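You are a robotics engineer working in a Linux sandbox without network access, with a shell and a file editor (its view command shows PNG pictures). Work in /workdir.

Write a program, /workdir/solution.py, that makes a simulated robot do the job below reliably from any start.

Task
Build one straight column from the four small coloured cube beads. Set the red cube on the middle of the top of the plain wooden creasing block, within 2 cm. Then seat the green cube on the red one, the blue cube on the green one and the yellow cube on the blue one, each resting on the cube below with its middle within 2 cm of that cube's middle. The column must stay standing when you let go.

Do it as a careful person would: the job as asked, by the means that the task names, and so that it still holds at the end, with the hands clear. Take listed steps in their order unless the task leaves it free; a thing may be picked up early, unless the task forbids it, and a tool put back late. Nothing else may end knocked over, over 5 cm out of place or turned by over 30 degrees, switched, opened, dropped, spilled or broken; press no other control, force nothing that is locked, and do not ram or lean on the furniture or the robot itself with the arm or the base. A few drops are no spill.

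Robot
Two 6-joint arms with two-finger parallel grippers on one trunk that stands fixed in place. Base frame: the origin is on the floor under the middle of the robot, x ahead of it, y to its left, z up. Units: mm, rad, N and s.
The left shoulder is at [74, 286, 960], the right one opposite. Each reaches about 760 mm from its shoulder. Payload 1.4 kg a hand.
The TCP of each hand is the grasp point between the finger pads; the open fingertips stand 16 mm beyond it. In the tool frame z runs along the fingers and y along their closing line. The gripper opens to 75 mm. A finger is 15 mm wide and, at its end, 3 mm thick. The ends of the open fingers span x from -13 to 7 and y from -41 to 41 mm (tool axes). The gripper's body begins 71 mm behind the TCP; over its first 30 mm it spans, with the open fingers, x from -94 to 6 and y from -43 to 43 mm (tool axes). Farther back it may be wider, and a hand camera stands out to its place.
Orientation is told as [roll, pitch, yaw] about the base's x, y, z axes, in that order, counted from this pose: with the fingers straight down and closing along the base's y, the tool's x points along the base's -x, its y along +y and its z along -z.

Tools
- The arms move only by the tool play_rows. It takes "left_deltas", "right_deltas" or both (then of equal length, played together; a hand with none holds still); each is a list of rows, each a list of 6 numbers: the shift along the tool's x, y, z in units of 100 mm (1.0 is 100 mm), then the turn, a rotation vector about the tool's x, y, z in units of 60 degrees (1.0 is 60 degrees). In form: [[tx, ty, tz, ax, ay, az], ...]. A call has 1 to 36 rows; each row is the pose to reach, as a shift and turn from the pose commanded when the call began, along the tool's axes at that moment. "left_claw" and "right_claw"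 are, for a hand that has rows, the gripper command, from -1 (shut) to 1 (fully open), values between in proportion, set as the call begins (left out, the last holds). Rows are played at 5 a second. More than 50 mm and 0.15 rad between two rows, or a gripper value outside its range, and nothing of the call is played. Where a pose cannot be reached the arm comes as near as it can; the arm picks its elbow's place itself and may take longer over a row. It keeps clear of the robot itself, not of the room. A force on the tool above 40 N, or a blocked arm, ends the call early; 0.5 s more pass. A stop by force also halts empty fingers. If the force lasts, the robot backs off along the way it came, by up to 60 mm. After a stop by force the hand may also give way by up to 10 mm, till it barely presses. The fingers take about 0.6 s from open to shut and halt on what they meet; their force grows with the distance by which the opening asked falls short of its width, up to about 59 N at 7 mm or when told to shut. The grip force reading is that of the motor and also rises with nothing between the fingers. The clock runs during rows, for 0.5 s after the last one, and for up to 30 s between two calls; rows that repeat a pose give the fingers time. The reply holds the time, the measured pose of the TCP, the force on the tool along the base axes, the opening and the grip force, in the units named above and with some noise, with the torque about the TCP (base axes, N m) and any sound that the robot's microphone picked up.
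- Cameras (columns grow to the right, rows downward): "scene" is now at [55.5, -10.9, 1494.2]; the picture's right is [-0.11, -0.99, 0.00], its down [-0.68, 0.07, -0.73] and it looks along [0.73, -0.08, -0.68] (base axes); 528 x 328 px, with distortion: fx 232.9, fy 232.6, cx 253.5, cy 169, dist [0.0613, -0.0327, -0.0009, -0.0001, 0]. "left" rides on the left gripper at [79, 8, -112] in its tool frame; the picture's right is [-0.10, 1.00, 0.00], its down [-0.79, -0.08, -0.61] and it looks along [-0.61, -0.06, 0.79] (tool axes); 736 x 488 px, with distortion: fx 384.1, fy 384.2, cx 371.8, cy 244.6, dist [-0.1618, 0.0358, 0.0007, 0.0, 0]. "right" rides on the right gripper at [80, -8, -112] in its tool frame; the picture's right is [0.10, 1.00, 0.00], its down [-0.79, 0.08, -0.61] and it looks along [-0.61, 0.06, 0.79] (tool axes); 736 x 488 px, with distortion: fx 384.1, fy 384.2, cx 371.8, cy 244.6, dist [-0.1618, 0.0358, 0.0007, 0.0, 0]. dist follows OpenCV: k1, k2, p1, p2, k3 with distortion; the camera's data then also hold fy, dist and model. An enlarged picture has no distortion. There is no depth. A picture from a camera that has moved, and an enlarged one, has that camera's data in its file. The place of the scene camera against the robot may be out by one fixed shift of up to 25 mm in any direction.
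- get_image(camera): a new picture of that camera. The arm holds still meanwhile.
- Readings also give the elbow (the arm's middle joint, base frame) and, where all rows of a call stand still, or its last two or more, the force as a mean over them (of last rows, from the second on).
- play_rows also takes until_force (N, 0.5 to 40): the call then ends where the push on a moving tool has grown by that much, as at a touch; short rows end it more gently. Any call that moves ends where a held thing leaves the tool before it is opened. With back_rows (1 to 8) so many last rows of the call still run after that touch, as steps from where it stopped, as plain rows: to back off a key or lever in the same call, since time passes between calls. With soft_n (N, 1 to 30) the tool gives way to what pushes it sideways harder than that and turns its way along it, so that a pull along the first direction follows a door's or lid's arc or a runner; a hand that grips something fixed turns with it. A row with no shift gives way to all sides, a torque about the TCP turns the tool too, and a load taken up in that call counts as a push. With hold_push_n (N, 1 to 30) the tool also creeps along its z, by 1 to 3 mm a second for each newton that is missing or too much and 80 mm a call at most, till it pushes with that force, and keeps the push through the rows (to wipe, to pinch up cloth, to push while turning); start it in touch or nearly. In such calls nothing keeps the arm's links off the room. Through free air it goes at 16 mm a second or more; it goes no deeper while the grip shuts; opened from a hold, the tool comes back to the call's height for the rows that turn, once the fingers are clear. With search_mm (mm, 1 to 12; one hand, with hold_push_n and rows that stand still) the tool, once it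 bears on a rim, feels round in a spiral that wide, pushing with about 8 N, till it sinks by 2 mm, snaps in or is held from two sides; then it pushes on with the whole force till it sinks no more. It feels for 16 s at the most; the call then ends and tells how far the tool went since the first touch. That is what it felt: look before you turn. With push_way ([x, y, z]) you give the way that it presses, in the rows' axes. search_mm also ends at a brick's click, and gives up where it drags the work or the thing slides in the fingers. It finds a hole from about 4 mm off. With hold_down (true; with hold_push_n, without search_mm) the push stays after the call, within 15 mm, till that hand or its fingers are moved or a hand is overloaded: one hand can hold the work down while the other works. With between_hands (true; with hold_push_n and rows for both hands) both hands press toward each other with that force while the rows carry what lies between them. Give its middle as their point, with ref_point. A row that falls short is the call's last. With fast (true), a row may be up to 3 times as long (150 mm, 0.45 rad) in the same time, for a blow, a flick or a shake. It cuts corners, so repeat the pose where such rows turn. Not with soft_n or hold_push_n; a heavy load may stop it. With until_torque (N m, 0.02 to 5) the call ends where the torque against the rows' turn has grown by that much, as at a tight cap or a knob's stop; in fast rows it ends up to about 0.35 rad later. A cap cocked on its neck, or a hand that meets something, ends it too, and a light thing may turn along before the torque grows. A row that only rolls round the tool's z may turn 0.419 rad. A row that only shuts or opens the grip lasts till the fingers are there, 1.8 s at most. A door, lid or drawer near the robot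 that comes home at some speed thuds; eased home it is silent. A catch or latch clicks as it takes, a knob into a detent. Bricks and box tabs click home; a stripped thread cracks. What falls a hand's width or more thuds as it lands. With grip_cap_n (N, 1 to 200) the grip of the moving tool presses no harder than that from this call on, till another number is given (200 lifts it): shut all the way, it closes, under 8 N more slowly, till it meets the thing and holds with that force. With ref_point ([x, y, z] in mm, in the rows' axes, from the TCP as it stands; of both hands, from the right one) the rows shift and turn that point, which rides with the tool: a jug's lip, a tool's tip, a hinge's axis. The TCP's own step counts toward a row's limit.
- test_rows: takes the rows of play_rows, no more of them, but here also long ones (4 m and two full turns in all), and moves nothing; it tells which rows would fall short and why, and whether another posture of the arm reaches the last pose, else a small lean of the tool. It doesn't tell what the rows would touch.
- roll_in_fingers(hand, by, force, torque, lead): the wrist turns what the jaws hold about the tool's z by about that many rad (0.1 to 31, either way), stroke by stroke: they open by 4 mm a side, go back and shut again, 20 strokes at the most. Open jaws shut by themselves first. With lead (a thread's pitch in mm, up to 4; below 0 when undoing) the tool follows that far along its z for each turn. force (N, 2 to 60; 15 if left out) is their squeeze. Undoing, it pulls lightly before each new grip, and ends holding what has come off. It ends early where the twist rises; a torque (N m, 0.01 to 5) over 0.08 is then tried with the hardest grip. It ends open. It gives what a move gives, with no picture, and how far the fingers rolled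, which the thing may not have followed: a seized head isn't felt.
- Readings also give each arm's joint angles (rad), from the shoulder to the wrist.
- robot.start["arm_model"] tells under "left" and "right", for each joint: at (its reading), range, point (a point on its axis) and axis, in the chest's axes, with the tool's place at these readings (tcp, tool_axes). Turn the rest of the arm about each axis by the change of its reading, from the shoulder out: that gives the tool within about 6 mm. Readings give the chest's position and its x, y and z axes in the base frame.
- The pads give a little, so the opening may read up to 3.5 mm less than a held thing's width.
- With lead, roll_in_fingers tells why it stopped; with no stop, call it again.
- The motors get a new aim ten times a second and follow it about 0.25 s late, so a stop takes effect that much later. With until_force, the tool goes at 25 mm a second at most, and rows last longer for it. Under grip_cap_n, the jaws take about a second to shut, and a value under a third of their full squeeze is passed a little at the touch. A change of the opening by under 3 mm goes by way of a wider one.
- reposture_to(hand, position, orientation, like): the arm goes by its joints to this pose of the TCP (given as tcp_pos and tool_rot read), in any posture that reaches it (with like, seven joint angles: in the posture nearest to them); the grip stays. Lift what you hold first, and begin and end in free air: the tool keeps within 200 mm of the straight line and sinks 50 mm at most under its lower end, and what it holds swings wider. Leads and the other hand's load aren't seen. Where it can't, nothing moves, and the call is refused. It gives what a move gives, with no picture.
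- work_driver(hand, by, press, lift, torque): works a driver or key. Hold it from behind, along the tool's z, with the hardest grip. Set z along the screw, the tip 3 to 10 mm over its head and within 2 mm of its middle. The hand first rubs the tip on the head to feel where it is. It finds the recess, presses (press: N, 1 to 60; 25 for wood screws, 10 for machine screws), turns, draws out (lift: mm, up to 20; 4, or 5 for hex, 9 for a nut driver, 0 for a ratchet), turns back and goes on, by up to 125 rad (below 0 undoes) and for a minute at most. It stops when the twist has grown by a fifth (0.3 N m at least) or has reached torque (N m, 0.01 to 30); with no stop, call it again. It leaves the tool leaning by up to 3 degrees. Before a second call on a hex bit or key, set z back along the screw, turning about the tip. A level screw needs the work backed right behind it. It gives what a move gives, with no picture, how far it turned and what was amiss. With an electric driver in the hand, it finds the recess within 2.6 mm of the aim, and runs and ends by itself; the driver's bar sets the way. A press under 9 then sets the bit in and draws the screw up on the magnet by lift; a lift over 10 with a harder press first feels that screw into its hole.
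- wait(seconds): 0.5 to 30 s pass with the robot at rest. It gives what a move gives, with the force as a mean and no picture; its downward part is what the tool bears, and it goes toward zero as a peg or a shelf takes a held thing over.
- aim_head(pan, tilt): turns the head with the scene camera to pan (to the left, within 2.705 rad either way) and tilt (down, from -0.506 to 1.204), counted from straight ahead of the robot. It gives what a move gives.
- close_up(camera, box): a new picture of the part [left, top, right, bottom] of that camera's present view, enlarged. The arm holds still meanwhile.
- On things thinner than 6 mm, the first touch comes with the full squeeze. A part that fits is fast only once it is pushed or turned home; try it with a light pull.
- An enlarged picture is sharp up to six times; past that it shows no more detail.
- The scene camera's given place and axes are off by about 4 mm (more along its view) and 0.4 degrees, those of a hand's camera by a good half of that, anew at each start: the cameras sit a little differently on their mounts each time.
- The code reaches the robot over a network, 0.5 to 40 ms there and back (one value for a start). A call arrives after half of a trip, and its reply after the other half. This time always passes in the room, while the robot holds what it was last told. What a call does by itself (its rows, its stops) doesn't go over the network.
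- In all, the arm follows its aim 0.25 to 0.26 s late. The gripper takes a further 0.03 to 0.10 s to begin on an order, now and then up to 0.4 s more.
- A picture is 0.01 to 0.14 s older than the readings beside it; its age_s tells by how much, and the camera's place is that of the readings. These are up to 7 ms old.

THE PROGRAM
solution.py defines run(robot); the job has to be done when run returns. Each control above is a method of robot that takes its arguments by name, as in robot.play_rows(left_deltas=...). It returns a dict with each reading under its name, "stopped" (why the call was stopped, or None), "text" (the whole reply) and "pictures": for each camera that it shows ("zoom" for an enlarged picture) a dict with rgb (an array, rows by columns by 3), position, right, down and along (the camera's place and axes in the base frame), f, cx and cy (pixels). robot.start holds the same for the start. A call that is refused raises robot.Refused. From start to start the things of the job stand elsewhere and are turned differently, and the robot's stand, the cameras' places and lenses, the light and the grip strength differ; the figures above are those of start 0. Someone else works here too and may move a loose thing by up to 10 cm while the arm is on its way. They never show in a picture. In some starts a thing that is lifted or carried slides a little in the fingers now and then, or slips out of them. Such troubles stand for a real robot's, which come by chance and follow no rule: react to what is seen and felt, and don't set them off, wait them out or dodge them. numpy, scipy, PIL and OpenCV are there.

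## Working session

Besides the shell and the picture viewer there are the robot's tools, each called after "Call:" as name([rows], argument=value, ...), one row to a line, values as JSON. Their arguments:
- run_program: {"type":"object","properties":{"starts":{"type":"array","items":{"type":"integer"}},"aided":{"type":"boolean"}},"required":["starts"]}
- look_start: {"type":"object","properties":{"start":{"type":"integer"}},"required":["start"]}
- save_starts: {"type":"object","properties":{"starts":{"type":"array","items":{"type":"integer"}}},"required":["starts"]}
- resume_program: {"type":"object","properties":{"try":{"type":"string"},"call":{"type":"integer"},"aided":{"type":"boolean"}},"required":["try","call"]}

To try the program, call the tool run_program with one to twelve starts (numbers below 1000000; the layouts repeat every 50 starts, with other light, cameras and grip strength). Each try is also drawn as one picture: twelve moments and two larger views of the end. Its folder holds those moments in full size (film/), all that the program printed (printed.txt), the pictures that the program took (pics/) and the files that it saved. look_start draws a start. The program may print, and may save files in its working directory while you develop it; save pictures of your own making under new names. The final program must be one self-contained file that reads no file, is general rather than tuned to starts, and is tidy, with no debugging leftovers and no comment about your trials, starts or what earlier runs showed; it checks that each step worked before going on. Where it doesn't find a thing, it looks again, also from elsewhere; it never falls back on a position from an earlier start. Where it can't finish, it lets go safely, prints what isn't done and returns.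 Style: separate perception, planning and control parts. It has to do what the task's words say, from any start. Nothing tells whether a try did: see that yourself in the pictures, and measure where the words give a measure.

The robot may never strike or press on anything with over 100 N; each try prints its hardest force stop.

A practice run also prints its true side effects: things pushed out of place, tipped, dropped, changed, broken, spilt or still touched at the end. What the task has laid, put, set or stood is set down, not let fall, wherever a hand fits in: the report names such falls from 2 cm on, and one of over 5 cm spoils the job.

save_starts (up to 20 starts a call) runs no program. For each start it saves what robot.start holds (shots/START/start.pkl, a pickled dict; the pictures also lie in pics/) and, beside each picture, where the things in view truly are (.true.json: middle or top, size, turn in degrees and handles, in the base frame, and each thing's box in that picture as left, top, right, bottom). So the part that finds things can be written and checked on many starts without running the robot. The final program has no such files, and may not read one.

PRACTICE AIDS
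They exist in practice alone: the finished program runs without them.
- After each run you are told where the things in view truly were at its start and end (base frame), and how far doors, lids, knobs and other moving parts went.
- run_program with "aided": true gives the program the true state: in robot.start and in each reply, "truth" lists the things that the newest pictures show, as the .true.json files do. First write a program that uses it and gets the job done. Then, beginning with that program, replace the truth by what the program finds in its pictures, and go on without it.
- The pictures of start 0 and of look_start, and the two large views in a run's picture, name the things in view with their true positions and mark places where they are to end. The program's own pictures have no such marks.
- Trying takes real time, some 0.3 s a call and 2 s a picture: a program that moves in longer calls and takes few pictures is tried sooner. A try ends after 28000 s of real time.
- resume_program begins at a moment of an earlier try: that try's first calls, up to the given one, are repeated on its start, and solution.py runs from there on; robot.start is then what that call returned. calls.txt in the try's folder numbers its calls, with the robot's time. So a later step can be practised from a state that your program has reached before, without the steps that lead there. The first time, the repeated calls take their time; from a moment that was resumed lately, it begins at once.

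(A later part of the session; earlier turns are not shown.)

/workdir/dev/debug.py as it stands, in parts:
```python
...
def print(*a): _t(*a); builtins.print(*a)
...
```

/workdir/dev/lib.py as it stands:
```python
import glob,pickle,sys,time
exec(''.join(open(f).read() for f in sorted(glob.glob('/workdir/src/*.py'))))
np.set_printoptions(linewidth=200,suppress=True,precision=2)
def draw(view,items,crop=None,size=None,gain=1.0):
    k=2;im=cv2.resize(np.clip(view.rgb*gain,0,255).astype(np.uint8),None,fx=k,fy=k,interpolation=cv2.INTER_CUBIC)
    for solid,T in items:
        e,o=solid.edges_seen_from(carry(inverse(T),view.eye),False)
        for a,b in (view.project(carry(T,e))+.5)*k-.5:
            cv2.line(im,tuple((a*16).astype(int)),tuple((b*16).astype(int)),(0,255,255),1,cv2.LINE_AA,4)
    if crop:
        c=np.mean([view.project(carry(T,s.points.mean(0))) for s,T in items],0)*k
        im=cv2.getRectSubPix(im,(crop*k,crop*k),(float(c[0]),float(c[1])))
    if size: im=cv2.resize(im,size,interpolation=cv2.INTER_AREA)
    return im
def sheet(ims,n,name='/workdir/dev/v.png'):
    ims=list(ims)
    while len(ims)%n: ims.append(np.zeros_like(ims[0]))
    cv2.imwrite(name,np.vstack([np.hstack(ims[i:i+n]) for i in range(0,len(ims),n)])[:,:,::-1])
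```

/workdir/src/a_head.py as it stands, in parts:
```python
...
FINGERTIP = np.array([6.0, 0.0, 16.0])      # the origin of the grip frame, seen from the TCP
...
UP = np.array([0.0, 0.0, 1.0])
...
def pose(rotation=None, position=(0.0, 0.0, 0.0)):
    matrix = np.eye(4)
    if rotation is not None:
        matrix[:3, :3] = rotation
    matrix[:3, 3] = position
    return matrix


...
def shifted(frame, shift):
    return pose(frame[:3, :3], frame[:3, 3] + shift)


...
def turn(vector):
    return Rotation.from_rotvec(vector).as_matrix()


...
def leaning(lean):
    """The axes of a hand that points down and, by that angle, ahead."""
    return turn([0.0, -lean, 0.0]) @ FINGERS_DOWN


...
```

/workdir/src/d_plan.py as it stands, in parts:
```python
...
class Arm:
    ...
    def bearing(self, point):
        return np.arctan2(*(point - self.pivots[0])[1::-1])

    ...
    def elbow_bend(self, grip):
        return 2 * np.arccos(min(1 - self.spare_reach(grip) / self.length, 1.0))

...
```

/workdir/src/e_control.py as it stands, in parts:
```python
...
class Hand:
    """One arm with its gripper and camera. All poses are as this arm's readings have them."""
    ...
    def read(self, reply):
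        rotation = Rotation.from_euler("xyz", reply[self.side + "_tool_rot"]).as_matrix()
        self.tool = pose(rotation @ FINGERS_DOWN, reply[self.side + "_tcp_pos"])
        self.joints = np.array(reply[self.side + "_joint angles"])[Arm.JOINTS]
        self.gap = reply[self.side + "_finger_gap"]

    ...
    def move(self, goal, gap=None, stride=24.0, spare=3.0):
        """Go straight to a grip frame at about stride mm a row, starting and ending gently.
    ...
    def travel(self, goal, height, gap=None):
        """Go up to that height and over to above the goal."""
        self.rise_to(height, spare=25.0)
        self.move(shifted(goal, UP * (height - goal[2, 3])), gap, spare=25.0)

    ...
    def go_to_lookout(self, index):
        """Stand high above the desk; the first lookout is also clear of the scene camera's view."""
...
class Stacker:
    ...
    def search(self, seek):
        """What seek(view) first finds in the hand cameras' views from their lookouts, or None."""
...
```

View /workdir/dev/v.png

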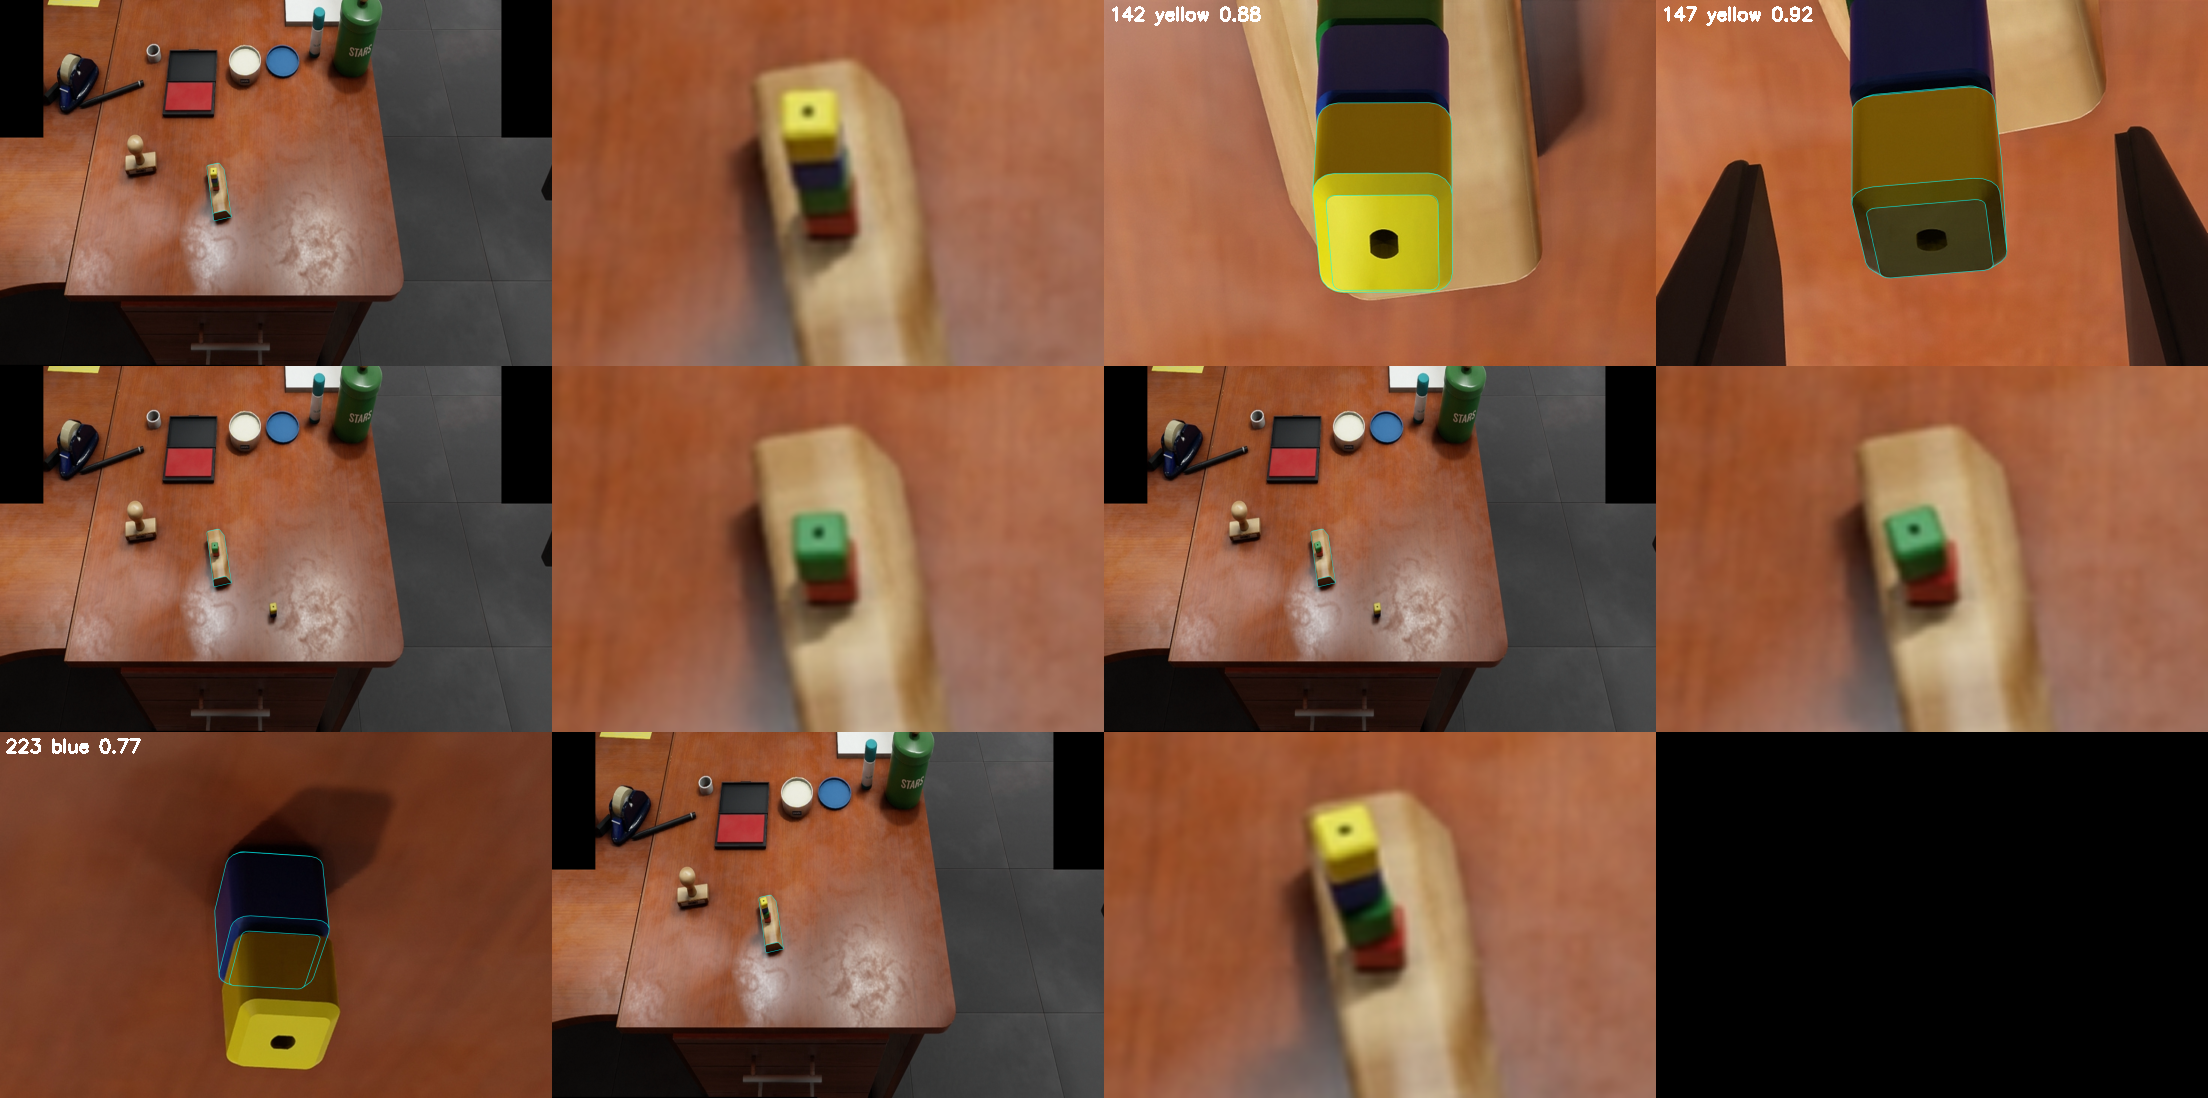

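```bash
cd /workdir && sed -n 360,385p runs/020_start76/trace.txt | cut -c1-190; cat > dev/an8.py <<'E'
import sys,glob,re,numpy as np
rows=[]
for d in sorted(sum((glob.glob(f'/workdir/runs/{a}*') for a in sys.argv[1:]),[])):
    try: L=open(d+'/trace.txt').read().split('\n')
    except Exception: continue
    for i,l in enumerate(L):
        if l.startswith('taken'):
            j=max(k for k in range(i) if L[k].startswith('  > error'))
            e=[float(x) for x in re.findall(r'-?\d+\.\d*',L[j][:L[j].index(']')])]
            m=re.search(r' d \[(.*?)\]',L[i+1])
            if not m: continue
            dd=[float(x) for x in m[1].split()]
            mv=re.search(r'moved \[(.*?)\].*lean (\d+)',L[i-2])
            print(d.split('/')[-1],'err',e,'closing moved',mv[1].split(),'lean',mv[2],'d',dd,l.split()[1])
E
python3 dev/an8.py 017 018_start55 018_start59 018_start65 020 | cut -c1-170
```

```text
  left n8 at [459.8  79.5 841.5] moved [-30.4  -3.9   2.4] lag [-0.   2.3 -7.9] lean 16 gap 29.8 F [ 2. -2. -2.] hw [ 5 15 12  8] ld [  5 -15  12   8] sp 72 
    fit#143 yellow k0 sup 0.93 at [461.8  77.8 805.1] d [-0.1 -0.3  0.4] tilt [ 3.3 -1. ] drot [-0.1 -0.1 -0.2] f2183
  > error [-1.3  2.4 39.1] rot [0.6 0.5 0.3]
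  left n8 at [462.4  75.4 820.5] moved [  2.5  -4.1 -20.9] lag [2.  0.3 6.1] lean 17 gap 29.8 F [0. 0. 2.] hw [ 5 13 12  5] ld [ 5 13 12 -5] sp 81 
    fit#144 yellow k0 sup 0.92 at [463.2  77.3 804.1] d [ 1.4 -0.5 -1. ] tilt [ 3.4 -0.9] drot [-0.1  0.1 -0.1] f2206
  > error [ 0.7 -1.7 19. ] rot [-0.1 -0.8  0.2]
  left n5 at [462.6  78.2 810. ] moved [  0.1   3.  -10.1] lag [ 1.4 -2.7  6.1] lean 17 gap 29.8 F [-0. -0.  2.] hw [ 3 13 12  5] ld [-3 13 12 -5] sp 83 
    fit#145 yellow k0 sup 0.93 at [465.1  79.1 803.9] d [ 1.9  1.8 -0.2] tilt [ 3.5 -1.1] drot [0.2 0.1 0.4] f2257
  > error [-0.4 -0.5  8.6] rot [-0.4 -0.2 -0.4]
  left n3 at [462.2  79.7 804.6] moved [-0.4  1.4 -5.1] lag [ 1.  -1.9  5.8] lean 17 gap 29.8 F [-1.  0.  1.] hw [ 3 13 12  5] ld [-3 13 12 -5] sp 84 
    fit#146 yellow k0 sup 0.92 at [465.4  79.  804.1] d [ 0.3 -0.1  0.2] tilt [ 3.5 -1.1] drot [ 0.1 -0.1  0.1] f2243
  > error [-0.3  1.1  3.1] rot [-0.3 -0.  -0.4]
  left n3 at [462.6  79.4 802. ] moved [-0.  -0.5 -2.5] lag [ 1.2 -1.1  5.2] lean 17 gap 29.8 F [0. 0. 2.] hw [ 3 13 12  5] ld [-1 13 11 -5] sp 84 
    fit#147 yellow k0 sup 0.92 at [465.3  78.7 804. ] d [-0.1 -0.3 -0.1] tilt [ 3.5 -1.1] drot [ 0. -0.  0.] f2271
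  > error [0.2 0.8 0.6] rot [-0.3 -0.  -0.5]
take
  left n7 at [461.5  78.7 798.6] moved [-1.3 -0.7 -3.2] lag [ 0.1 -1.8  1.9] lean 16 gap 11.5 F [ 2. -0.  2.] hw [ 3 13 12  5] ld [-1 13 11 -4] sp 84 
  left n4 at [458.4  81.  819.2] moved [-3.1  2.3 20.6] lag [-3.   0.5 -9.4] lean 15 gap 11.5 F [ 5. -4. -3.] hw [ 3 14  3  2] ld [  1 -14  -3   2] sp 76 
taken 11.5
    fit#148 yellow k0 sup 0.88 at [462.7  81.3 824.5] d [1.8 0.  3.3] tilt [ 4.9 -1.5] drot [-0.3 -0.3  0.2] f2269
  left n4 at [458.3  80.7 819.2] moved [-0.1 -0.5  0.2] lag [-3.1  0.2 -9.4] lean 15 gap 11.5 F [ 1. -1. -2.] hw [ 3 14  3  2] ld [ -1 -14  -3   2] sp 76 
  left n3 at [457.3  81.4 824.8] moved [-0.9  0.7  5.6] lag [-4.1  0.9 -9.4] lean 15 gap 11.5 F [ 0.  0. -3.] hw [ 3 14  3  2] ld [  1 -14  -3   2] sp 74 
  left n21 at [380.1 -19.9 831.5] moved [ -77.3 -101.4    6.6] lag [ 0.4  2.6 -2.7] lean 20 gap 11.5 F [-2.  2. -2.] hw [ 5 11  6  5] ld [  5 -11   6  -5] sp 93 
  left n4 at [382.  -22.3 807.9] moved [  2.   -2.3 -23.5] lag [2.3 0.2 5.3] lean 20 gap 11.5 F [0. 0. 1.] hw [5 6 6 5] ld [ 5  6  6 -5] sp 102 
  left n3 at [382.  -22.4 805.5] moved [ 0.  -0.1 -2.4] lag [2.3 0.1 5.9] lean 20 gap 11.5 F [0. 0. 1.] hw [5 6 6 5] ld [ 5  6  6 -5] sp 103 
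  left n3 at [382.  -22.6 802.7] moved [ 0.  -0.2 -2.8] lag [ 2.3 -0.1  6.1] lean 20 gap 11.5 F [-0.  0.  1.] hw [5 6 7 5] ld [ 3  6  7 -5] sp 103 
017_start0 err [0.3, -0.1, 0.9] closing moved ['-0.8', '-0.4', '-1.6'] lean 23 d [0.9, -0.3, 1.7] 11.7
017_start0 err [-1.0, 0.1, -0.2] closing moved ['0.8', '-0.2', '0.'] lean 53 d [0.1, 0.1, 0.3] 11.4
017_start0 err [-1.7, 0.3, -0.0] closing moved ['0.9', '0.4', '-0.1'] lean 24 d [-0.1, 0.0, -0.1] 11.4
017_start0 err [-1.0, 0.3, -2.2] closing moved ['0.2', '0.5', '0.4'] lean 56 d [-0.1, 0.0, -0.2] 11.5
017_start0 err [-1.0, 0.4, 0.7] closing moved ['-0.6', '-0.6', '-1.5'] lean 23 d [1.2, 0.1, 1.4] 11.4
017_start22 err [1.3, 0.1, 2.3] closing moved ['1.4', '-0.2', '0.2'] lean 49 d [-0.2, 0.0, 0.0] 11.2
017_start22 err [-0.2, 0.1, -0.5] closing moved ['1.2', '1.9', '-0.5'] lean 54 d [-0.8, -0.6, 0.9] 16.0
017_start22 err [-1.0, -0.3, -0.1] closing moved ['-1.1', '-0.5', '-1.7'] lean 22 d [2.3, -0.3, 1.3] 11.8
017_start22 err [-0.3, 1.3, 0.8] closing moved ['1.', '0.5', '-2.7'] lean 53 d [-0.3, 0.0, 3.2] 16.3
017_start7 err [-0.3, -0.0, -0.4] closing moved ['0.', '-0.6', '-1.3'] lean 21 d [0.7, 0.7, 1.3] 12.1
017_start7 err [-0.7, 1.3, 0.9] closing moved ['1.', '0.6', '0.7'] lean 19 d [-0.3, -0.4, -0.4] 11.4
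017_start7 err [0.4, -0.2, 0.6] closing moved ['-0.6', '-0.2', '-1.4'] lean 21 d [0.9, 1.1, 1.9] 11.8
017_start7 err [-0.5, 1.4, -1.9] closing moved ['1.5', '0.7', '0.8'] lean 50 d [-1.0, -1.2, -0.1] 11.4
018_start55 err [-1.8, -1.0, -0.9] closing moved ['1.3', '0.7', '-0.5'] lean 18 d [-2.2, -0.7, 0.3] 11.7
018_start55 err [-0.5, -0.3, 0.9] closing moved ['-2.1', '-0.5', '-2.5'] lean 20 d [1.5, 1.7, 2.7] 11.4
018_start55 err [0.8, 0.5, 0.5] closing moved ['-0.5', '-0.1', '-0.4'] lean 19 d [0.6, 0.1, 0.1] 11.3
018_start55 err [1.1, -1.7, 0.6] closing moved ['-0.1', '0.', '-1.'] lean 50 d [3.8, 2.1, -0.5] 11.5
018_start59 err [-1.6, -0.3, 0.6] closing moved ['0.9', '-0.1', '-0.4'] lean 46 d [0.2, 0.0, 0.5] 11.5
018_start59 err [-0.1, -0.2, 1.0] closing moved ['0.7', '-0.9', '-0.6'] lean 46 d [4.2, -1.1, 0.5] 11.6
018_start59 err [-0.7, 0.2, 1.1] closing moved ['0.6', '0.5', '-1.1'] lean 21 d [-0.6, -0.0, 0.6] 11.8
018_start59 err [-0.8, -0.6, -1.4] closing moved ['0.5', '-1.2', '-0.6'] lean 36 d [0.7, 1.1, 0.7] 11.7
018_start65 err [-0.4, -1.1, 0.8] closing moved ['0.7', '1.4', '-0.3'] lean 26 d [-0.1, -0.7, 0.1] 11.1
018_start65 err [-0.5, 0.6, -0.7] closing moved ['0.1', '-0.4', '-0.7'] lean 51 d [0.5, -1.4, 0.3] 11.4
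018_start65 err [-0.3, 0.6, -0.1] closing moved ['1.6', '0.9', '-0.6'] lean 24 d [-0.2, -0.3, 0.6] 11.3
018_start65 err [-1.2, 0.4, 0.0] closing moved ['-0.3', '-0.1', '-1.3'] lean 25 d [0.9, 0.2, 1.1] 11.4
020_start76 err [0.5, -0.2, 1.2] closing moved ['-1.', '0.4', '-1.8'] lean 16 d [1.8, -0.6, 1.6] 11.5
020_start76 err [0.1, 0.4, -1.1] closing moved ['0.5', '0.8', '-0.9'] lean 46 d [0.2, -0.0, 1.2] 11.3
020_start76 err [0.3, -0.6, 1.5] closing moved ['0.9', '-0.2', '-3.2'] lean 18 d [0.4, -1.2, 3.2] 11.5
020_start76 err [-1.3, 1.0, -1.0] closing moved ['1.', '-1.4', '-0.7'] lean 16 d [-0.5, 0.1, 0.6] 11.9
020_start76 err [0.2, 0.8, 0.6] closing moved ['-1.3', '-0.7', '-3.2'] lean 16 d [1.8, 0.0, 3.3] 11.5
020_start76 err [-0.6, 0.6, 1.7] closing moved ['0.2', '-1.7', '-3.2'] lean 36 d [-0.1, 0.4, 3.4] 11.3
020_start76 err [0.4, 0.2, 1.4] closing moved ['-0.2', '-0.', '-1.8'] lean 17 d [0.6, -0.0, 1.8] 11.6
020_start76 err [-1.5, -1.8, 0.4] closing moved ['2.2', '1.5', '-0.2'] lean 29 d [-1.2, 0.1, 0.2] 11.3
020_start76 err [-0.2, -0.2, 0.2] closing moved ['-0.7', '-2.2', '-1.8'] lean 30 d [1.3, 0.5, 2.0] 11.9
020_start76 err [-2.1, -0.4, -2.3] closing moved ['-0.3', '0.1', '-0.5'] lean 45 d [-0.2, 0.3, -0.3] 11.7
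020_start76 err [0.5, -0.6, 1.8] closing moved ['-0.4', '-0.6', '0.3'] lean 17 d [0.7, 0.3, -0.4] 11.3
020_start76 err [-0.8, -0.0, 0.4] closing moved ['-1.2', '1.4', '-2.7'] lean 17 d [0.9, 0.1, 3.1] 11.8
020_start76 err [-0.9, 1.0, 0.2] closing moved ['0.', '0.6', '-1.1'] lean 16 d [0.1, -0.0, 1.4] 11.5
020_start80 err [-1.4, -0.3, 1.2] closing moved ['1.5', '1.1', '0.3'] lean 41 d [0.1, -1.2, 3.6] 11.5
020_start80 err [-1.1, 0.7, 0.7] closing moved ['0.3', '0.5', '-0.9'] lean 19 d [0.1, 0.2, 1.3] 11.9
020_start80 err [0.7, -1.1, 1.0] closing moved ['-0.2', '0.5', '-0.5'] lean 19 d [0.5, 0.7, 0.7] 11.2
020_start80 err [-0.3, 1.5, -0.9] closing moved ['-0.4', '0.3', '-1.1'] lean 18 d [0.9, 0.2, 1.7] 11.5
```

```bash
cd /workdir && n=$(grep -n "SURVEY#115" runs/020_start80/trace.txt | cut -d: -f1); sed -n "$n,$((n+45))p" runs/020_start80/trace.txt | cut -c1-170; grep -v Setback runs/020_start80/printed.txt | head; grep -h "^plan" runs/01[478]*/trace.txt | awk '{print $6}' | sort -n | tail -12 | xargs
```

```text
SURVEY#115 block [336.9 -99.2] 31 column 0 [] loose {'yellow': [362.0, -107.0, 746.0], 'red': [833.0, 211.0, 746.0]}
plan red fetch left cost 95.9 radial 778 lean 52 swing -2 skew 37 ()
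plan red direct left cost 95.9 radial 778 lean 52 swing -2 skew 37 ()
  left n25 at [728.9 223.  877.1] moved [ 386.8 -178.1 -106.4] lag [1.1 1.  7.1] lean 53 gap 75.0 F [-9.  0.  0.] hw [ 5 11  6  5] ld [ 5 11 -6 -5] sp 25 
calibrate left True [ 2.1 -0.2 -3.3]
  left n10 at [748.5 220.4 814.3] moved [ 24.2  -3.1 -63.8] lag [1.2 0.5 6.3] lean 53 gap 30.1 F [-11.   2.   0.] hw [ 5 11  6  5] ld [ 4 11 -6 -5] sp 15 
    fit#116 red k0 sup 0.54 at [846.6 218.2 785. ] d [13.7  7.5 19. ] tilt [ 1.2 -0.2] drot [ 0.5  1.1 25.9] f1011
    fit#117 red k0 sup 0.48 at [843.8 218.7 784.2] d [-2.8  0.5 -0.8] tilt [ 5.  -1.7] drot [1.5 3.8 0.5] f2219
plan red direct left cost 131.8 radial 788 lean 47 swing -7 skew 7 (array([10.9,  7.9, 38.2]),)
STOPPED call 278 stopped in row 11 (left hand): the force on the tool passed its limit at 40 N (the readings are from after the stop); the commanded pose is now the measu
  left n13 at [697.7 233.8 761.3] moved [-50.   13.2 -53.8] lag [-35.8   1.  -55.8] lean 37 gap 30.1 F [-10.   0.  -6.] hw [ 5 11  6  5] ld [-5 11 -6  5] sp 8 SHORT
Setback: the left arm was stopped: stopped in row 11 (left hand): the force on the tool passed its limit at 40 N (the readings are from after the stop); the commanded pos
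  left n14 at [650.8 238.8 956.4] moved [-46.9   5.  195. ] lag [ 8.6  0.1 36.4] lean 44 gap 30.1 F [ 9. -1.  2.] hw [ 5 11  6  5] ld [ -3 -11   6   5] sp 25 SHORT
  left n17 at [342.1 402.5 985.2] moved [-308.6  163.7   28.8] lag [2.1 2.5 0.2] lean 31 gap 30.1 F [3. 2. 1.] hw [ 5 11  6  5] ld [ -5 -11   6   5] sp 138 
call 281 t 261.2
SURVEY#118 block [336.9 -99.2] 31 column 0 [] loose {'yellow': [362.0, -107.0, 746.0], 'red': [833.0, 211.0, 746.0]}
plan red fetch left cost 95.9 radial 778 lean 52 swing -0 skew 23 ()
plan red direct left cost 95.9 radial 778 lean 52 swing -0 skew 23 ()
  left n25 at [738.3 224.2 924.2] moved [ 396.1 -178.3  -61. ] lag [10.2  1.2 54.2] lean 60 gap 30.1 F [-9.  2. -1.] hw [ 5 11  6  5] ld [ 5 11 -6 -5] sp 25 SHORT
  left n9 at [727.2 223.1 870.4] moved [-11.1  -1.  -53.8] lag [-0.9  0.2  0.4] lean 53 gap 30.1 F [-8.  1. -0.] hw [ 5 11  6  4] ld [ 5 11 -6  4] sp 25 
  left n9 at [747.5 221.1 807.8] moved [ 20.3  -2.  -62.6] lag [-0.   0.4 -0.2] lean 53 gap 30.1 F [-9.  1.  2.] hw [ 5 11  6 10] ld [  5  11  -6 -10] sp 15 
    fit#119 red k0 sup 0.56 at [801.5 221.4 790.9] d [-31.4  10.4   6.7] tilt [ 4.1 -2.3] drot [2.6 3.9 8.7] f1040
    fit#120 red k0 sup 0.61 at [805.8 220.9 790.6] d [ 4.4 -0.5 -0.3] tilt [ 7.5 -4.3] drot [ 1.8  3.6 -1.6] f2238
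plan red direct left cost 96.7 radial 750 lean 45 swing -2 skew 15 (array([-27. ,  10. ,  44.6]),)
STOPPED call 297 stopped in row 12 (left hand): the force on the tool passed its limit at 40 N (the readings are from after the stop); the commanded pose is now the measu
  left n13 at [693.7 231.6 784.2] moved [-53.3  10.4 -24.3] lag [-26.5   3.2 -43.9] lean 36 gap 30.1 F [-9.  2. -3.] hw [ 5 11  6  5] ld [ 5 11 -6  5] sp 7 SHORT
Setback: the left arm was stopped: stopped in row 12 (left hand): the force on the tool passed its limit at 40 N (the readings are from after the stop); the commanded pos
  left n13 at [644.2 238.7 938. ] moved [-49.5   7.1 153.8] lag [ 5.3  0.4 18. ] lean 39 gap 30.1 F [ 9. -1.  3.] hw [ 5 11  6  5] ld [  5 -11   6   5] sp 25 
  left n17 at [343.9 401.2 984.4] moved [-300.3  162.6   46.4] lag [ 3.9  1.2 -0.6] lean 28 gap 30.1 F [3. 1. 1.] hw [ 5 11  6  5] ld [ -5 -11   6   5] sp 138 
call 300 t 289.1
SURVEY#121 block [336.9 -99.2] 31 column 0 [] loose {'yellow': [362.0, -107.0, 746.0], 'red': [835.0, 213.0, 746.0]}
plan red fetch left cost 98.5 radial 780 lean 52 swing -1 skew -22 ()
plan red direct left cost 98.5 radial 780 lean 52 swing -1 skew -22 ()
  left n25 at [735.4 224.8 901.5] moved [ 391.5 -176.4  -83. ] lag [ 7.2  0.6 31.5] lean 56 gap 30.1 F [-6.  1.  0.] hw [ 5 11  6  5] ld [ 5 11 -6 -5] sp 25 SHORT
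  left n9 at [760.4 221.3 838.3] moved [ 25.   -3.5 -63.2] lag [12.7 -0.8 30.3] lean 57 gap 30.1 F [-12.   2.   0.] hw [ 5 11  6  5] ld [ 4 11 -6 -5] sp 15 SHORT
    fit#122 red k0 sup 0.51 at [808.5 225.1 797.5] d [-26.3  12.6   6.8] tilt [ 2.  -1.3] drot [  1.    2.2 -19. ] f937
    fit#123 red k0 sup 0.50 at [814.  224.9 796.5] d [ 5.5 -0.2 -1. ] tilt [ 4.4 -3.7] drot [2.4 2.5 0.3] f2136
plan red direct left cost 91.9 radial 758 lean 47 swing -6 skew -8 (array([-20.8,  12.4,  50.5]),)
STOPPED call 315 stopped in row 13 (left hand): the force on the tool passed its limit at 40 N (the readings are from after the stop); the commanded pose is now the measu
  left n13 at [709.9 233.3 787.9] moved [-49.5  11.6 -51.4] lag [-13.6  -3.  -17.1] lean 40 gap 30.1 F [16. -2. -3.] hw [ 5 11  6  5] ld [-5 11 -6  5] sp 8 SHORT
Setback: the left arm was stopped: stopped in row 13 (left hand): the force on the tool passed its limit at 40 N (the readings are from after the stop); the commanded pos
  left n12 at [664.2 238.4 927.6] moved [-45.7   5.2 139.7] lag [ 4.9 -0.   7.6] lean 42 gap 30.1 F [10. -1.  2.] hw [ 5 11  6  5] ld [ -5 -11   6   5] sp 25 
  left n18 at [340.7 401.8 985.8] moved [-323.5  163.4   58.2] lag [0.7 1.8 0.8] lean 26 gap 30.1 F [2. 1. 1.] hw [ 5 11  6  5] ld [ -5 -11   6   5] sp 138 
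call 318 t 315.9
SURVEY#124 block [336.9 -99.2] 31 column 0 [] loose {'yellow': [362.0, -107.0, 746.0], 'red': [832.0, 209.0, 746.0]}
plan red fetch left cost 97.9 radial 777 lean 52 swing -2 skew 37 ()
Not done: the column lacks red, green, blue, yellow
9.3 10.1 10.1 11.1 11.1 11.1 11.1 11.7 11.7 15.6 19.0 19.1
```

```bash
cd /workdir && grep -H SHORT runs/01[4-8]*/trace.txt | grep -v start80 | cut -c1-200; echo; python3 - <<'E'
import glob,re,numpy as np
for d in sorted(glob.glob('/workdir/runs/01[78]*')):
    L=[l for l in open(d+'/trace.txt') if re.match(r'  (left|right) n',l)]
    out=[]
    for l in L:
        sp=int(re.search(r'sp (-?\d+)',l)[1]);lag=np.array(re.search(r'lag \[(.*?)\]',l)[1].split(),float)
        if sp<30: out.append(f"{sp}:{l.split()[1]}:{lag[2]:.0f}")
    print(d[-11:],' '.join(out))
E
sed -n 275,280p runs/020_start80/calls.txt | cut -c1-300
```

```text
runs/014_start0/trace.txt:  right n5 at [ 719.7 -174.1  774.4] moved [ -18.    -3.8 -112.8] lag [-17.   -6.  -33.6] lean 46 gap 30.3 F [17.  4. -4.] hw [ 5 11  6  5] ld [ 3 11  6 -5] SHORT
runs/014_start0/trace.txt:  right n4 at [ 746.3 -166.1  846.1] moved [26.6  8.  71.6] lag [ 9.6  2.  38.1] lean 54 gap 30.3 F [-12.  -4.  -0.] hw [5 6 4 5] ld [ 4 -6 -4 -5] SHORT
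runs/014_start0/trace.txt:  right n6 at [ 720.3 -174.7  826.6] moved [-26.1  -8.6 -19.4] lag [-26.1  -8.6 -93.4] lean 46 gap 30.3 F [-8. -2. -7.] hw [ 5 11  6  5] ld [ 5 11 -6  5] SHORT
runs/014_start0/trace.txt:  right n6 at [ 704.1 -176.3  841.6] moved [-16.2  -1.7  14.9] lag [-16.2  -1.7 -78.4] lean 43 gap 30.3 F [-6. -2. -5.] hw [ 5 11  6  5] ld [  2 -11  -6   5] SHORT
runs/014_start0/trace.txt:  right n6 at [ 698.3 -179.5  860.6] moved [-5.8 -3.1 19. ] lag [ -5.8  -3.1 -59.4] lean 42 gap 30.3 F [ 7.  2. -2.] hw [ 5 11  6  5] ld [  5 -11  -6   5] SHORT
runs/014_start0/trace.txt:  right n5 at [ 685.6 -180.4  848.4] moved [-12.8  -0.9 -12.2] lag [-12.8  -0.9 -71.6] lean 39 gap 30.3 F [ 9.  3. -1.] hw [ 5 11  6  5] ld [  2 -11   6   5] SHORT
runs/014_start0/trace.txt:  right n5 at [ 669.5 -185.3  835.5] moved [-16.1  -4.9 -12.9] lag [-16.1  -4.9 -84.5] lean 35 gap 30.3 F [ 4.  2. -2.] hw [ 5 11  6  5] ld [ 4 11 -6  5] SHORT
runs/014_start0/trace.txt:  right n6 at [ 646.8 -189.2  815.8] moved [-22.6  -3.9 -19.8] lag [ -22.6   -3.9 -104.2] lean 29 gap 30.3 F [-6. -1. -4.] hw [ 5 11  6  5] ld [ 5 11  6  5] SHORT
runs/014_start0/trace.txt:  right n7 at [ 621.2 -196.8  801.8] moved [-25.6  -7.6 -14. ] lag [ -25.6   -7.6 -118.2] lean 23 gap 30.3 F [-2. -0. -4.] hw [ 5 11  6  5] ld [-5 11  6  5] SHORT
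runs/014_start0/trace.txt:  right n7 at [ 611.5 -197.7  825.5] moved [-9.7 -0.9 23.8] lag [ -9.7  -0.9 -94.5] lean 22 gap 30.3 F [ 5.  0. -1.] hw [ 5 11  6  5] ld [ -5 -11  -6   5] SHORT
runs/014_start0/trace.txt:  right n6 at [ 593.7 -202.4  818. ] moved [-17.8  -4.7  -7.6] lag [ -17.8   -4.7 -102. ] lean 18 gap 30.3 F [12.  3. -1.] hw [ 5 11  6  5] ld [-5 11  6  5] SHORT
runs/014_start0/trace.txt:  right n7 at [ 575.3 -206.9  816. ] moved [-18.4  -4.5  -2. ] lag [ -18.4   -4.5 -104. ] lean 13 gap 30.3 F [ 6.  1. -2.] hw [ 5 11  6  5] ld [-5 11 -6  5] SHORT
runs/014_start0/trace.txt:  right n7 at [ 570.5 -207.8  822.2] moved [-4.8 -0.9  6.2] lag [ -4.8  -0.9 -97.8] lean 13 gap 30.3 F [ 0.  0. -2.] hw [ 5 11  6  5] ld [ -5 -11  -6   5] SHORT
runs/014_start22/trace.txt:  right n4 at [692.1 -16.  761.5] moved [2.3 1.3 8. ] lag [-21.2  -5.7  28.7] lean 50 gap 30.7 F [ 1.  0. -0.] hw [ 5 11  6  5] ld [-5 11 -6  5] SHORT
runs/014_start22/trace.txt:  right n9 at [694.7 -15.3 767.7] moved [2.7 0.7 6.2] lag [-18.5  -5.1  34.9] lean 50 gap 30.7 F [-0.  1.  1.] hw [ 5 11  6  5] ld [-5 11 -6  5] SHORT
runs/014_start22/trace.txt:  right n9 at [683.7 -19.6 766.9] moved [-11.   -4.2  -0.8] lag [ -11.    -4.2 -153.1] lean 47 gap 30.7 F [ 0.  1. -3.] hw [ 5 11  6  5] ld [ -5 -11  -6   5] SHORT
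runs/014_start22/trace.txt:  right n9 at [690.1 -17.7 818.9] moved [ 6.4  1.9 52. ] lag [  -4.6   -2.3 -101.1] lean 50 gap 30.7 F [ 0.  1. -3.] hw [ 5 11  6  5] ld [ -5 -11  -6   5] SHORT
runs/014_start22/trace.txt:  right n7 at [686.4 -19.  827.8] moved [-3.8 -1.4  8.9] lag [ -3.8  -1.4 -92.2] lean 50 gap 30.7 F [-1. -0. -2.] hw [ 5 11  6  5] ld [ -4 -11   6   5] SHORT
runs/014_start22/trace.txt:  right n6 at [685.9 -19.4 835.8] moved [-0.5 -0.4  8. ] lag [ -4.2  -1.8 -84.2] lean 50 gap 30.7 F [ 1.  1. -2.] hw [ 5 11  6  5] ld [-4 11 -6  5] SHORT
runs/014_start22/trace.txt:  right n6 at [687.3 -18.9 857.6] moved [ 1.5  0.5 21.8] lag [  1.5   0.5 -62.4] lean 51 gap 30.7 F [ 0. -0. -1.] hw [ 5 11  6  5] ld [ -4 -11  -6   5] SHORT
runs/014_start22/trace.txt:  right n5 at [683.8 -20.4 859.8] moved [-3.5 -1.5  2.1] lag [ -2.1  -1.  -60.2] lean 50 gap 30.7 F [-5. -2. -3.] hw [ 5 11  6  5] ld [ -3 -11   6  -5] SHORT
runs/014_start22/trace.txt:  right n24 at [ 338.7 -400.3  941.9] moved [-347.  -380.6   54.1] lag [ -1.3  -0.3 -43.1] lean 26 gap 30.7 F [ 1. -0. -1.] hw [ 5 11  6  5] ld [ -5 -11   6   5] SHORT
runs/014_start22/trace.txt:  right n7 at [690.8 -15.2 829.2] moved [-1.2 -0.6 30.1] lag [-13.4  -9.1 -90.8] lean 51 gap 0.1 F [ 2.  0. -1.] hw [ 5 11  6  5] ld [  4 -11  -6   5] SHORT
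runs/014_start22/trace.txt:  right n6 at [689.9 -15.4 832.2] moved [-1.  -0.2  3. ] lag [-14.3  -9.3 -87.8] lean 51 gap 0.1 F [ 2.  0. -2.] hw [ 5 11  6  5] ld [ 5 11 -6  5] SHORT
runs/014_start22/trace.txt:  right n6 at [690.1 -15.1 844.9] moved [ 0.2  0.3 12.8] lag [  0.2   0.3 -75.1] lean 51 gap 0.1 F [ 1.  1. -1.] hw [ 5 11  6  5] ld [  5 -11   6  -5] SHORT
runs/014_start22/trace.txt:  right n6 at [687.1 -16.4 847.2] moved [-2.9 -1.3  2.3] lag [ -2.7  -1.  -72.8] lean 50 gap 0.1 F [ 4.  2. -3.] hw [ 5 11  6  5] ld [  5 -11   6   5] SHORT
runs/014_start22/trace.txt:  right n6 at [685.1 -17.  859.2] moved [-2.  -0.6 12. ] lag [ -2.   -0.6 -60.8] lean 50 gap 0.1 F [ 2. -0. -4.] hw [ 5 11  6  5] ld [ 5 11 -6  5] SHORT
runs/014_start22/trace.txt:  right n5 at [683.9 -17.2 871.9] moved [-1.2 -0.3 12.7] lag [ -3.2  -0.9 -48.1] lean 51 gap 0.1 F [ 2.  0. -3.] hw [ 5 11  6  5] ld [  5 -11   6   5] SHORT
runs/014_start22/trace.txt:  right n5 at [677.2 -20.3 871.6] moved [-6.7 -3.1 -0.3] lag [ -6.7  -3.1 -48.4] lean 49 gap 0.1 F [-0. -1. -4.] hw [ 5 11  6  5] ld [ 5 11 -6  5] SHORT
runs/014_start22/trace.txt:  right n4 at [680.7 -27.2 785.7] moved [-3.5 -1.6 36.6] lag [ -6.9  -0.5 -35.7] lean 49 gap 16.4 F [-0.  1. -2.] hw [ 5 18  3  7] ld [ -1 -18  -3   7] SHORT
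runs/014_start22/trace.txt:  right n7 at [706.3 -55.6 839.4] moved [-2.2 -0.9  1. ] lag [-10.5 -11.2 -80.6] lean 50 gap 0.1 F [ 0. -0. -2.] hw [ 5 11  6  5] ld [ 5 11 -6  5] SHORT
runs/014_start22/trace.txt:  right n6 at [703.4 -55.9 842.6] moved [-2.9 -0.3  3.1] lag [-13.4 -11.6 -77.4] lean 50 gap 0.1 F [-0. -0. -2.] hw [ 5 11  6  5] ld [  5 -11  -6   5] SHORT
runs/014_start22/trace.txt:  right n6 at [704.4 -55.1 861.6] moved [ 1.   0.8 19.1] lag [  1.    0.8 -58.4] lean 51 gap 0.1 F [-0. -0. -2.] hw [ 5 11 12 10] ld [  3 -11  12  10] SHORT
runs/014_start22/trace.txt:  right n5 at [700.8 -56.4 862.3] moved [-3.6 -1.3  0.7] lag [ -2.6  -0.5 -57.7] lean 50 gap 0.1 F [ 1.  0. -3.] hw [ 5 11  6  5] ld [  3 -11   6   5] SHORT
runs/014_start22/trace.txt:  right n5 at [700.8 -56.2 875.9] moved [-0.   0.1 13.6] lag [ -0.    0.1 -44.1] lean 51 gap 0.1 F [-1. -1. -2.] hw [ 5 11  6  5] ld [  3 -11  -6   5] SHORT
runs/014_start22/trace.txt:  right n4 at [699.5 -56.2 877.8] moved [-1.2  0.1  1.9] lag [ -1.2   0.2 -42.2] lean 51 gap 0.1 F [-1. -1. -3.] hw [ 5 11  6  5] ld [  3 -11   6   5] SHORT
runs/014_start22/trace.txt:  right n6 at [691.9 -58.2 784.5] moved [-12.5  14.4  -8.6] lag [ -2.2  -2.2 -37. ] lean 51 gap 30.1 F [ 8.  3. -1.] hw [ 5 22  6  5] ld [  5 -22   6  -5] SHORT
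runs/014_start33/trace.txt:  right n7 at [597.9 -26.7 749. ] moved [0.9 0.  0.3] lag [4.1 0.2 8.9] lean 51 gap 11.5 F [ 1. -0.  1.] hw [ 4 17 12  9] ld [ 1 17 10 -7] SHORT

/017_start0 25:n26:7 26:n9:7 25:n25:7 15:n9:7
017_start22 25:n27:7 15:n9:6 8:n12:7 10:n12:7 11:n8:10 11:n7:8 10:n7:6 10:n7:6 10:n8:-12 25:n11:-11 25:n11:-7 25:n27:7 15:n9:5 11:n11:9 12:n12:8 13:n8:7 11:n7:7 11:n7:5 11:n8:-13 25:n10:-9
/017_start7 25:n22:4 29:n9:10 26:n8:-11 25:n27:7 24:n9:5 25:n9:-15
018_start55 25:n12:-9 25:n11:-8 28:n11:-6 25:n23:6
018_start59 25:n11:-14 25:n24:5 15:n9:5 21:n16:6 25:n9:-14
018_start65 
018_start70 25:n26:5
018_start71 25:n21:4 29:n9:9 27:n9:-11
018_start73 25:n27:6 15:n9:6 27:n23:4 29:n9:6 27:n7:6 28:n7:6 28:n7:6 24:n8:-11 25:n9:-7
018_start76 25:n27:4 29:n9:-14 29:n27:4 25:n11:-11 29:n27:4 25:n11:-11 25:n11:-14 25:n26:4 25:n11:-11 25:n26:3 25:n11:-11
018_start79 25:n10:-10 25:n24:5 25:n9:-12
018_start80 
018_start86 25:n26:4 25:n10:-8
275 248.2 s close_up
276 248.6 s close_up
277 250.1 s test_rows
278 253.0 s play_rows
279 256.3 s play_rows
280 260.2 s play_rows
```

```bash
cd /workdir/dev && ls ../shots | xargs; cat > x5.py <<'E'

def run(robot):
    np.set_printoptions(linewidth=200, suppress=True, precision=2)
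    for side, y in (('left', 223.), ('right', -223.)):
        h = Hand(robot, side)
        h.read(robot.wait(seconds=0.5)); h.command = h.tool
        def watch(tag, n=8):
            out = [f"{(h.grip-h.aim)[2,3]:.0f}/{h.joints[2]:.2f}"]
            for _ in range(n):
                h.read(robot.wait(seconds=0.5)); out.append(f"{(h.grip-h.aim)[2,3]:.0f}/{h.joints[2]:.2f}")
            print(side, tag, 'bend %.2f' % h.arm.elbow_bend(h.aim), ' '.join(out))
        for rep in range(2):
            h.go_to_lookout(0)
            g = pose(turn(UP * h.arm.bearing(np.array([800, y, 0]))) @ leaning(np.radians(52.5)), [800, y, 900])
            h.travel(g, 900.); watch('travel25')
            h.move(shifted(g, -15 * UP), spare=15.); watch('to15')
            h.move(shifted(g, -30 * UP), spare=7.); watch('to7')
            g2 = pose(turn(UP * h.arm.bearing(np.array([800, y, 0]))) @ leaning(np.radians(47)), [800, y, 880])
            h.move(g2, spare=7., stride=6.); watch('lean47')
        h.go_to_lookout(0)
E
python3 mk.py 30 x5.py
```

```text
0 1 10 11 12 13 14 15 16 17 18 19 2 20 21 22 23 24 25 26 27 28 29 3 30 31 32 33 34 35 36 37 38 39 4 5 6 7 8 9
```

Call:
resume_program(try="020_start80", call=1)

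```text
start 80: the program ran to its end; ended at 220 s after 157 calls; force stops 0; side effects: none; picture: runs/021_start80/film.png
truly, at the start (base frame, mm): bead middle [472.0, -33.0, 746.0], turned -175.0 degrees; creasing block middle [332.0, -86.0, 752.0], turned -149.0 degrees; bead middle [512.0, -86.0, 746.0], turned 152.0 degrees; bead middle [273.0, -283.0, 746.0], turned -41.0 degrees; bead middle [547.0, -261.0, 746.0], turned -17.0 degrees; folded note middle [371.0, 580.0, 744.0]; colored pencil middle [629.0, 423.0, 827.0], turned -91.0 degrees; colored pencil middle [629.0, 431.0, 826.0], turned -90.0 degrees; pencil middle [629.0, 439.0, 827.0], turned -89.0 degrees; pencil pot middle [611.0, 431.0, 788.0], turned -90.0 degrees; eraser middle [613.0, 387.0, 749.0], turned -34.0 degrees; tape spool middle [633.0, 339.0, 784.0], turned -20.0 degrees; tape roll middle [629.0, 340.0, 783.0], turned -20.0 degrees; pen cap middle [596.0, 309.0, 745.0], turned -158.0 degrees; tape dispenser middle [632.0, 338.0, 768.0], turned -20.0 degrees; black pen middle [618.0, 254.0, 745.0], turned -158.0 degrees
truly, at the end (base frame, mm): bead middle [472.0, -33.0, 746.0], turned -175.0 degrees; creasing block middle [332.0, -86.0, 752.0], turned -149.0 degrees; bead middle [512.0, -86.0, 746.0], turned 152.0 degrees; bead middle [273.0, -283.0, 746.0], turned -41.0 degrees; bead middle [547.0, -261.0, 746.0], turned -17.0 degrees; folded note middle [371.0, 580.0, 744.0]; colored pencil middle [629.0, 423.0, 827.0], turned -91.0 degrees; colored pencil middle [629.0, 431.0, 826.0], turned -90.0 degrees; pencil middle [629.0, 439.0, 827.0], turned -89.0 degrees; pencil pot middle [611.0, 431.0, 788.0], turned -90.0 degrees; tape spool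 middle [633.0, 339.0, 784.0], turned -20.0 degrees; tape roll middle [629.0, 340.0, 783.0], turned -20.0 degrees; eraser middle [613.0, 387.0, 749.0], turned -34.0 degrees; pen cap middle [596.0, 309.0, 745.0], turned -158.0 degrees; tape dispenser middle [632.0, 338.0, 768.0], turned -20.0 degrees; sticker tin lid middle [694.0, -272.0, 867.0], turned -80.0 degrees
truly, parts that move: ink pad lid turns from 0 (shut) to 178 (open) degrees: 178 at the start, 178 to 178 on the way, 178 at the end
left travel25 bend 0.62 12/0.86 12/0.86 12/0.86 12/0.86 12/0.86 12/0.86 12/0.86 12/0.86 12/0.86
left to15 bend 0.48 14/0.72 14/0.72 14/0.72 14/0.72 14/0.72 14/0.72 14/0.72 14/0.72 14/0.72
left to7 bend 0.33 13/0.56 13/0.56 13/0.56 13/0.56 13/0.56 13/0.56 13/0.56 13/0.56 13/0.56
left lean47 bend 0.33 -8/0.57 -8/0.57 -8/0.57 -8/0.57 -8/0.57 -8/0.57 -7/0.57 -7/0.57 -7/0.57
left travel25 bend 0.62 11/0.86 11/0.86 12/0.86 12/0.86 12/0.86 12/0.86 12/0.86 12/0.86 12/0.86
left to15 bend 0.48 13/0.71 13/0.71 13/0.71 13/0.71 13/0.71 13/0.71 13/0.71 13/0.71 13/0.71
left to7 bend 0.33 10/0.56 10/0.56 10/0.56 10/0.56 10/0.56 10/0.56 10/0.56 10/0.56 10/0.56
left lean47 bend 0.33 9/0.55 9/0.55 9/0.55 9/0.55 10/0.55 10/0.55 10/0.55 10/0.55 10/0.55
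right travel25 bend 0.62 4/0.87 4/0.87 4/0.87 4/0.87 4/0.87 4/0.87 4/0.87 4/0.87 4/0.87
right to15 bend 0.48 6/0.74 6/0.74 6/0.74 6/0.74 6/0.74 6/0.74 6/0.74 6/0.74 6/0.74
right to7 bend 0.33 7/0.56 7/0.56 7/0.56 7/0.56 7/0.56 7/0.56 7/0.56 7/0.56 7/0.56
right lean47 bend 0.33 -6/0.57 -6/0.57 -6/0.57 -6/0.57 -6/0.57 -6/0.57 -6/0.57 -6/0.57 -6/0.57
right travel25 bend 0.62 4/0.88 4/0.88 4/0.88 4/0.88 4/0.88 4/0.88 4/0.88 4/0.88 4/0.88
right to15 bend 0.48 5/0.74 5/0.74 5/0.74 5/0.74 5/0.74 5/0.74 5/0.74 5/0.74 5/0.74
right to7 bend 0.33 6/0.57 6/0.57 6/0.57 6/0.57 6/0.57 6/0.57 6/0.57 6/0.57 6/0.57
right lean47 bend 0.33 -8/0.57 -8/0.57 -8/0.57 -8/0.57 -8/0.57 -8/0.57 -8/0.57 -8/0.56 -8/0.56
```

```bash
cd /workdir/dev && sed -n 279,292p ../runs/020_start80/calls.txt | xargs; cat > x5.py <<'E'

def run(robot):
    np.set_printoptions(linewidth=200, suppress=True, precision=2)
    for side, y in (('left', 223.),):
        h = Hand(robot, side)
        h.tip = pose(None, FINGERTIP + [2.1, -0.2, -3.3])
        h.read(robot.wait(seconds=0.5)); h.command = h.tool
        real = h.play
        def play(*a, **k):
            r = real(*a, **k); print('   n', len(a[0]), 'lag', (h.grip-h.aim)[:3,3].round(), h.joints, r); return r
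        h.play = play
        def watch(tag, n=6):
            out = [f"{(h.grip-h.aim)[2,3]:.0f}/{h.joints[2]:.2f}"]
            for _ in range(n):
                h.read(robot.wait(seconds=0.5)); out.append(f"{(h.grip-h.aim)[2,3]:.0f}/{h.joints[2]:.2f}")
            print(side, tag, 'bend %.2f' % h.arm.elbow_bend(h.aim), ' '.join(out))
        for rep in range(3):
            h.go_to_lookout(0)
            g = pose(turn(UP * (h.arm.bearing(np.array([800, y, 0])) - 0.01 * rep)) @ leaning(np.radians(52.5)), [800, y, 870])
            h.travel(g, 870., 30.); watch('travel25')
            h.move(shifted(g, -40 * UP), 30., spare=15.); watch('to15')
        h.go_to_lookout(0)
E
python3 mk.py 30 x5.py
```

```text
279 256.3 s play_rows 280 260.2 s play_rows 281 261.2 s aim_head 282 261.2 s get_image 283 261.3 s close_up 284 261.3 s close_up 285 261.3 s close_up 286 261.3 s close_up 287 263.1 s get_image 288 263.2 s get_image 289 264.5 s test_rows 290 266.4 s test_rows 291 271.9 s play_rows 292 274.2 s play_rows
```

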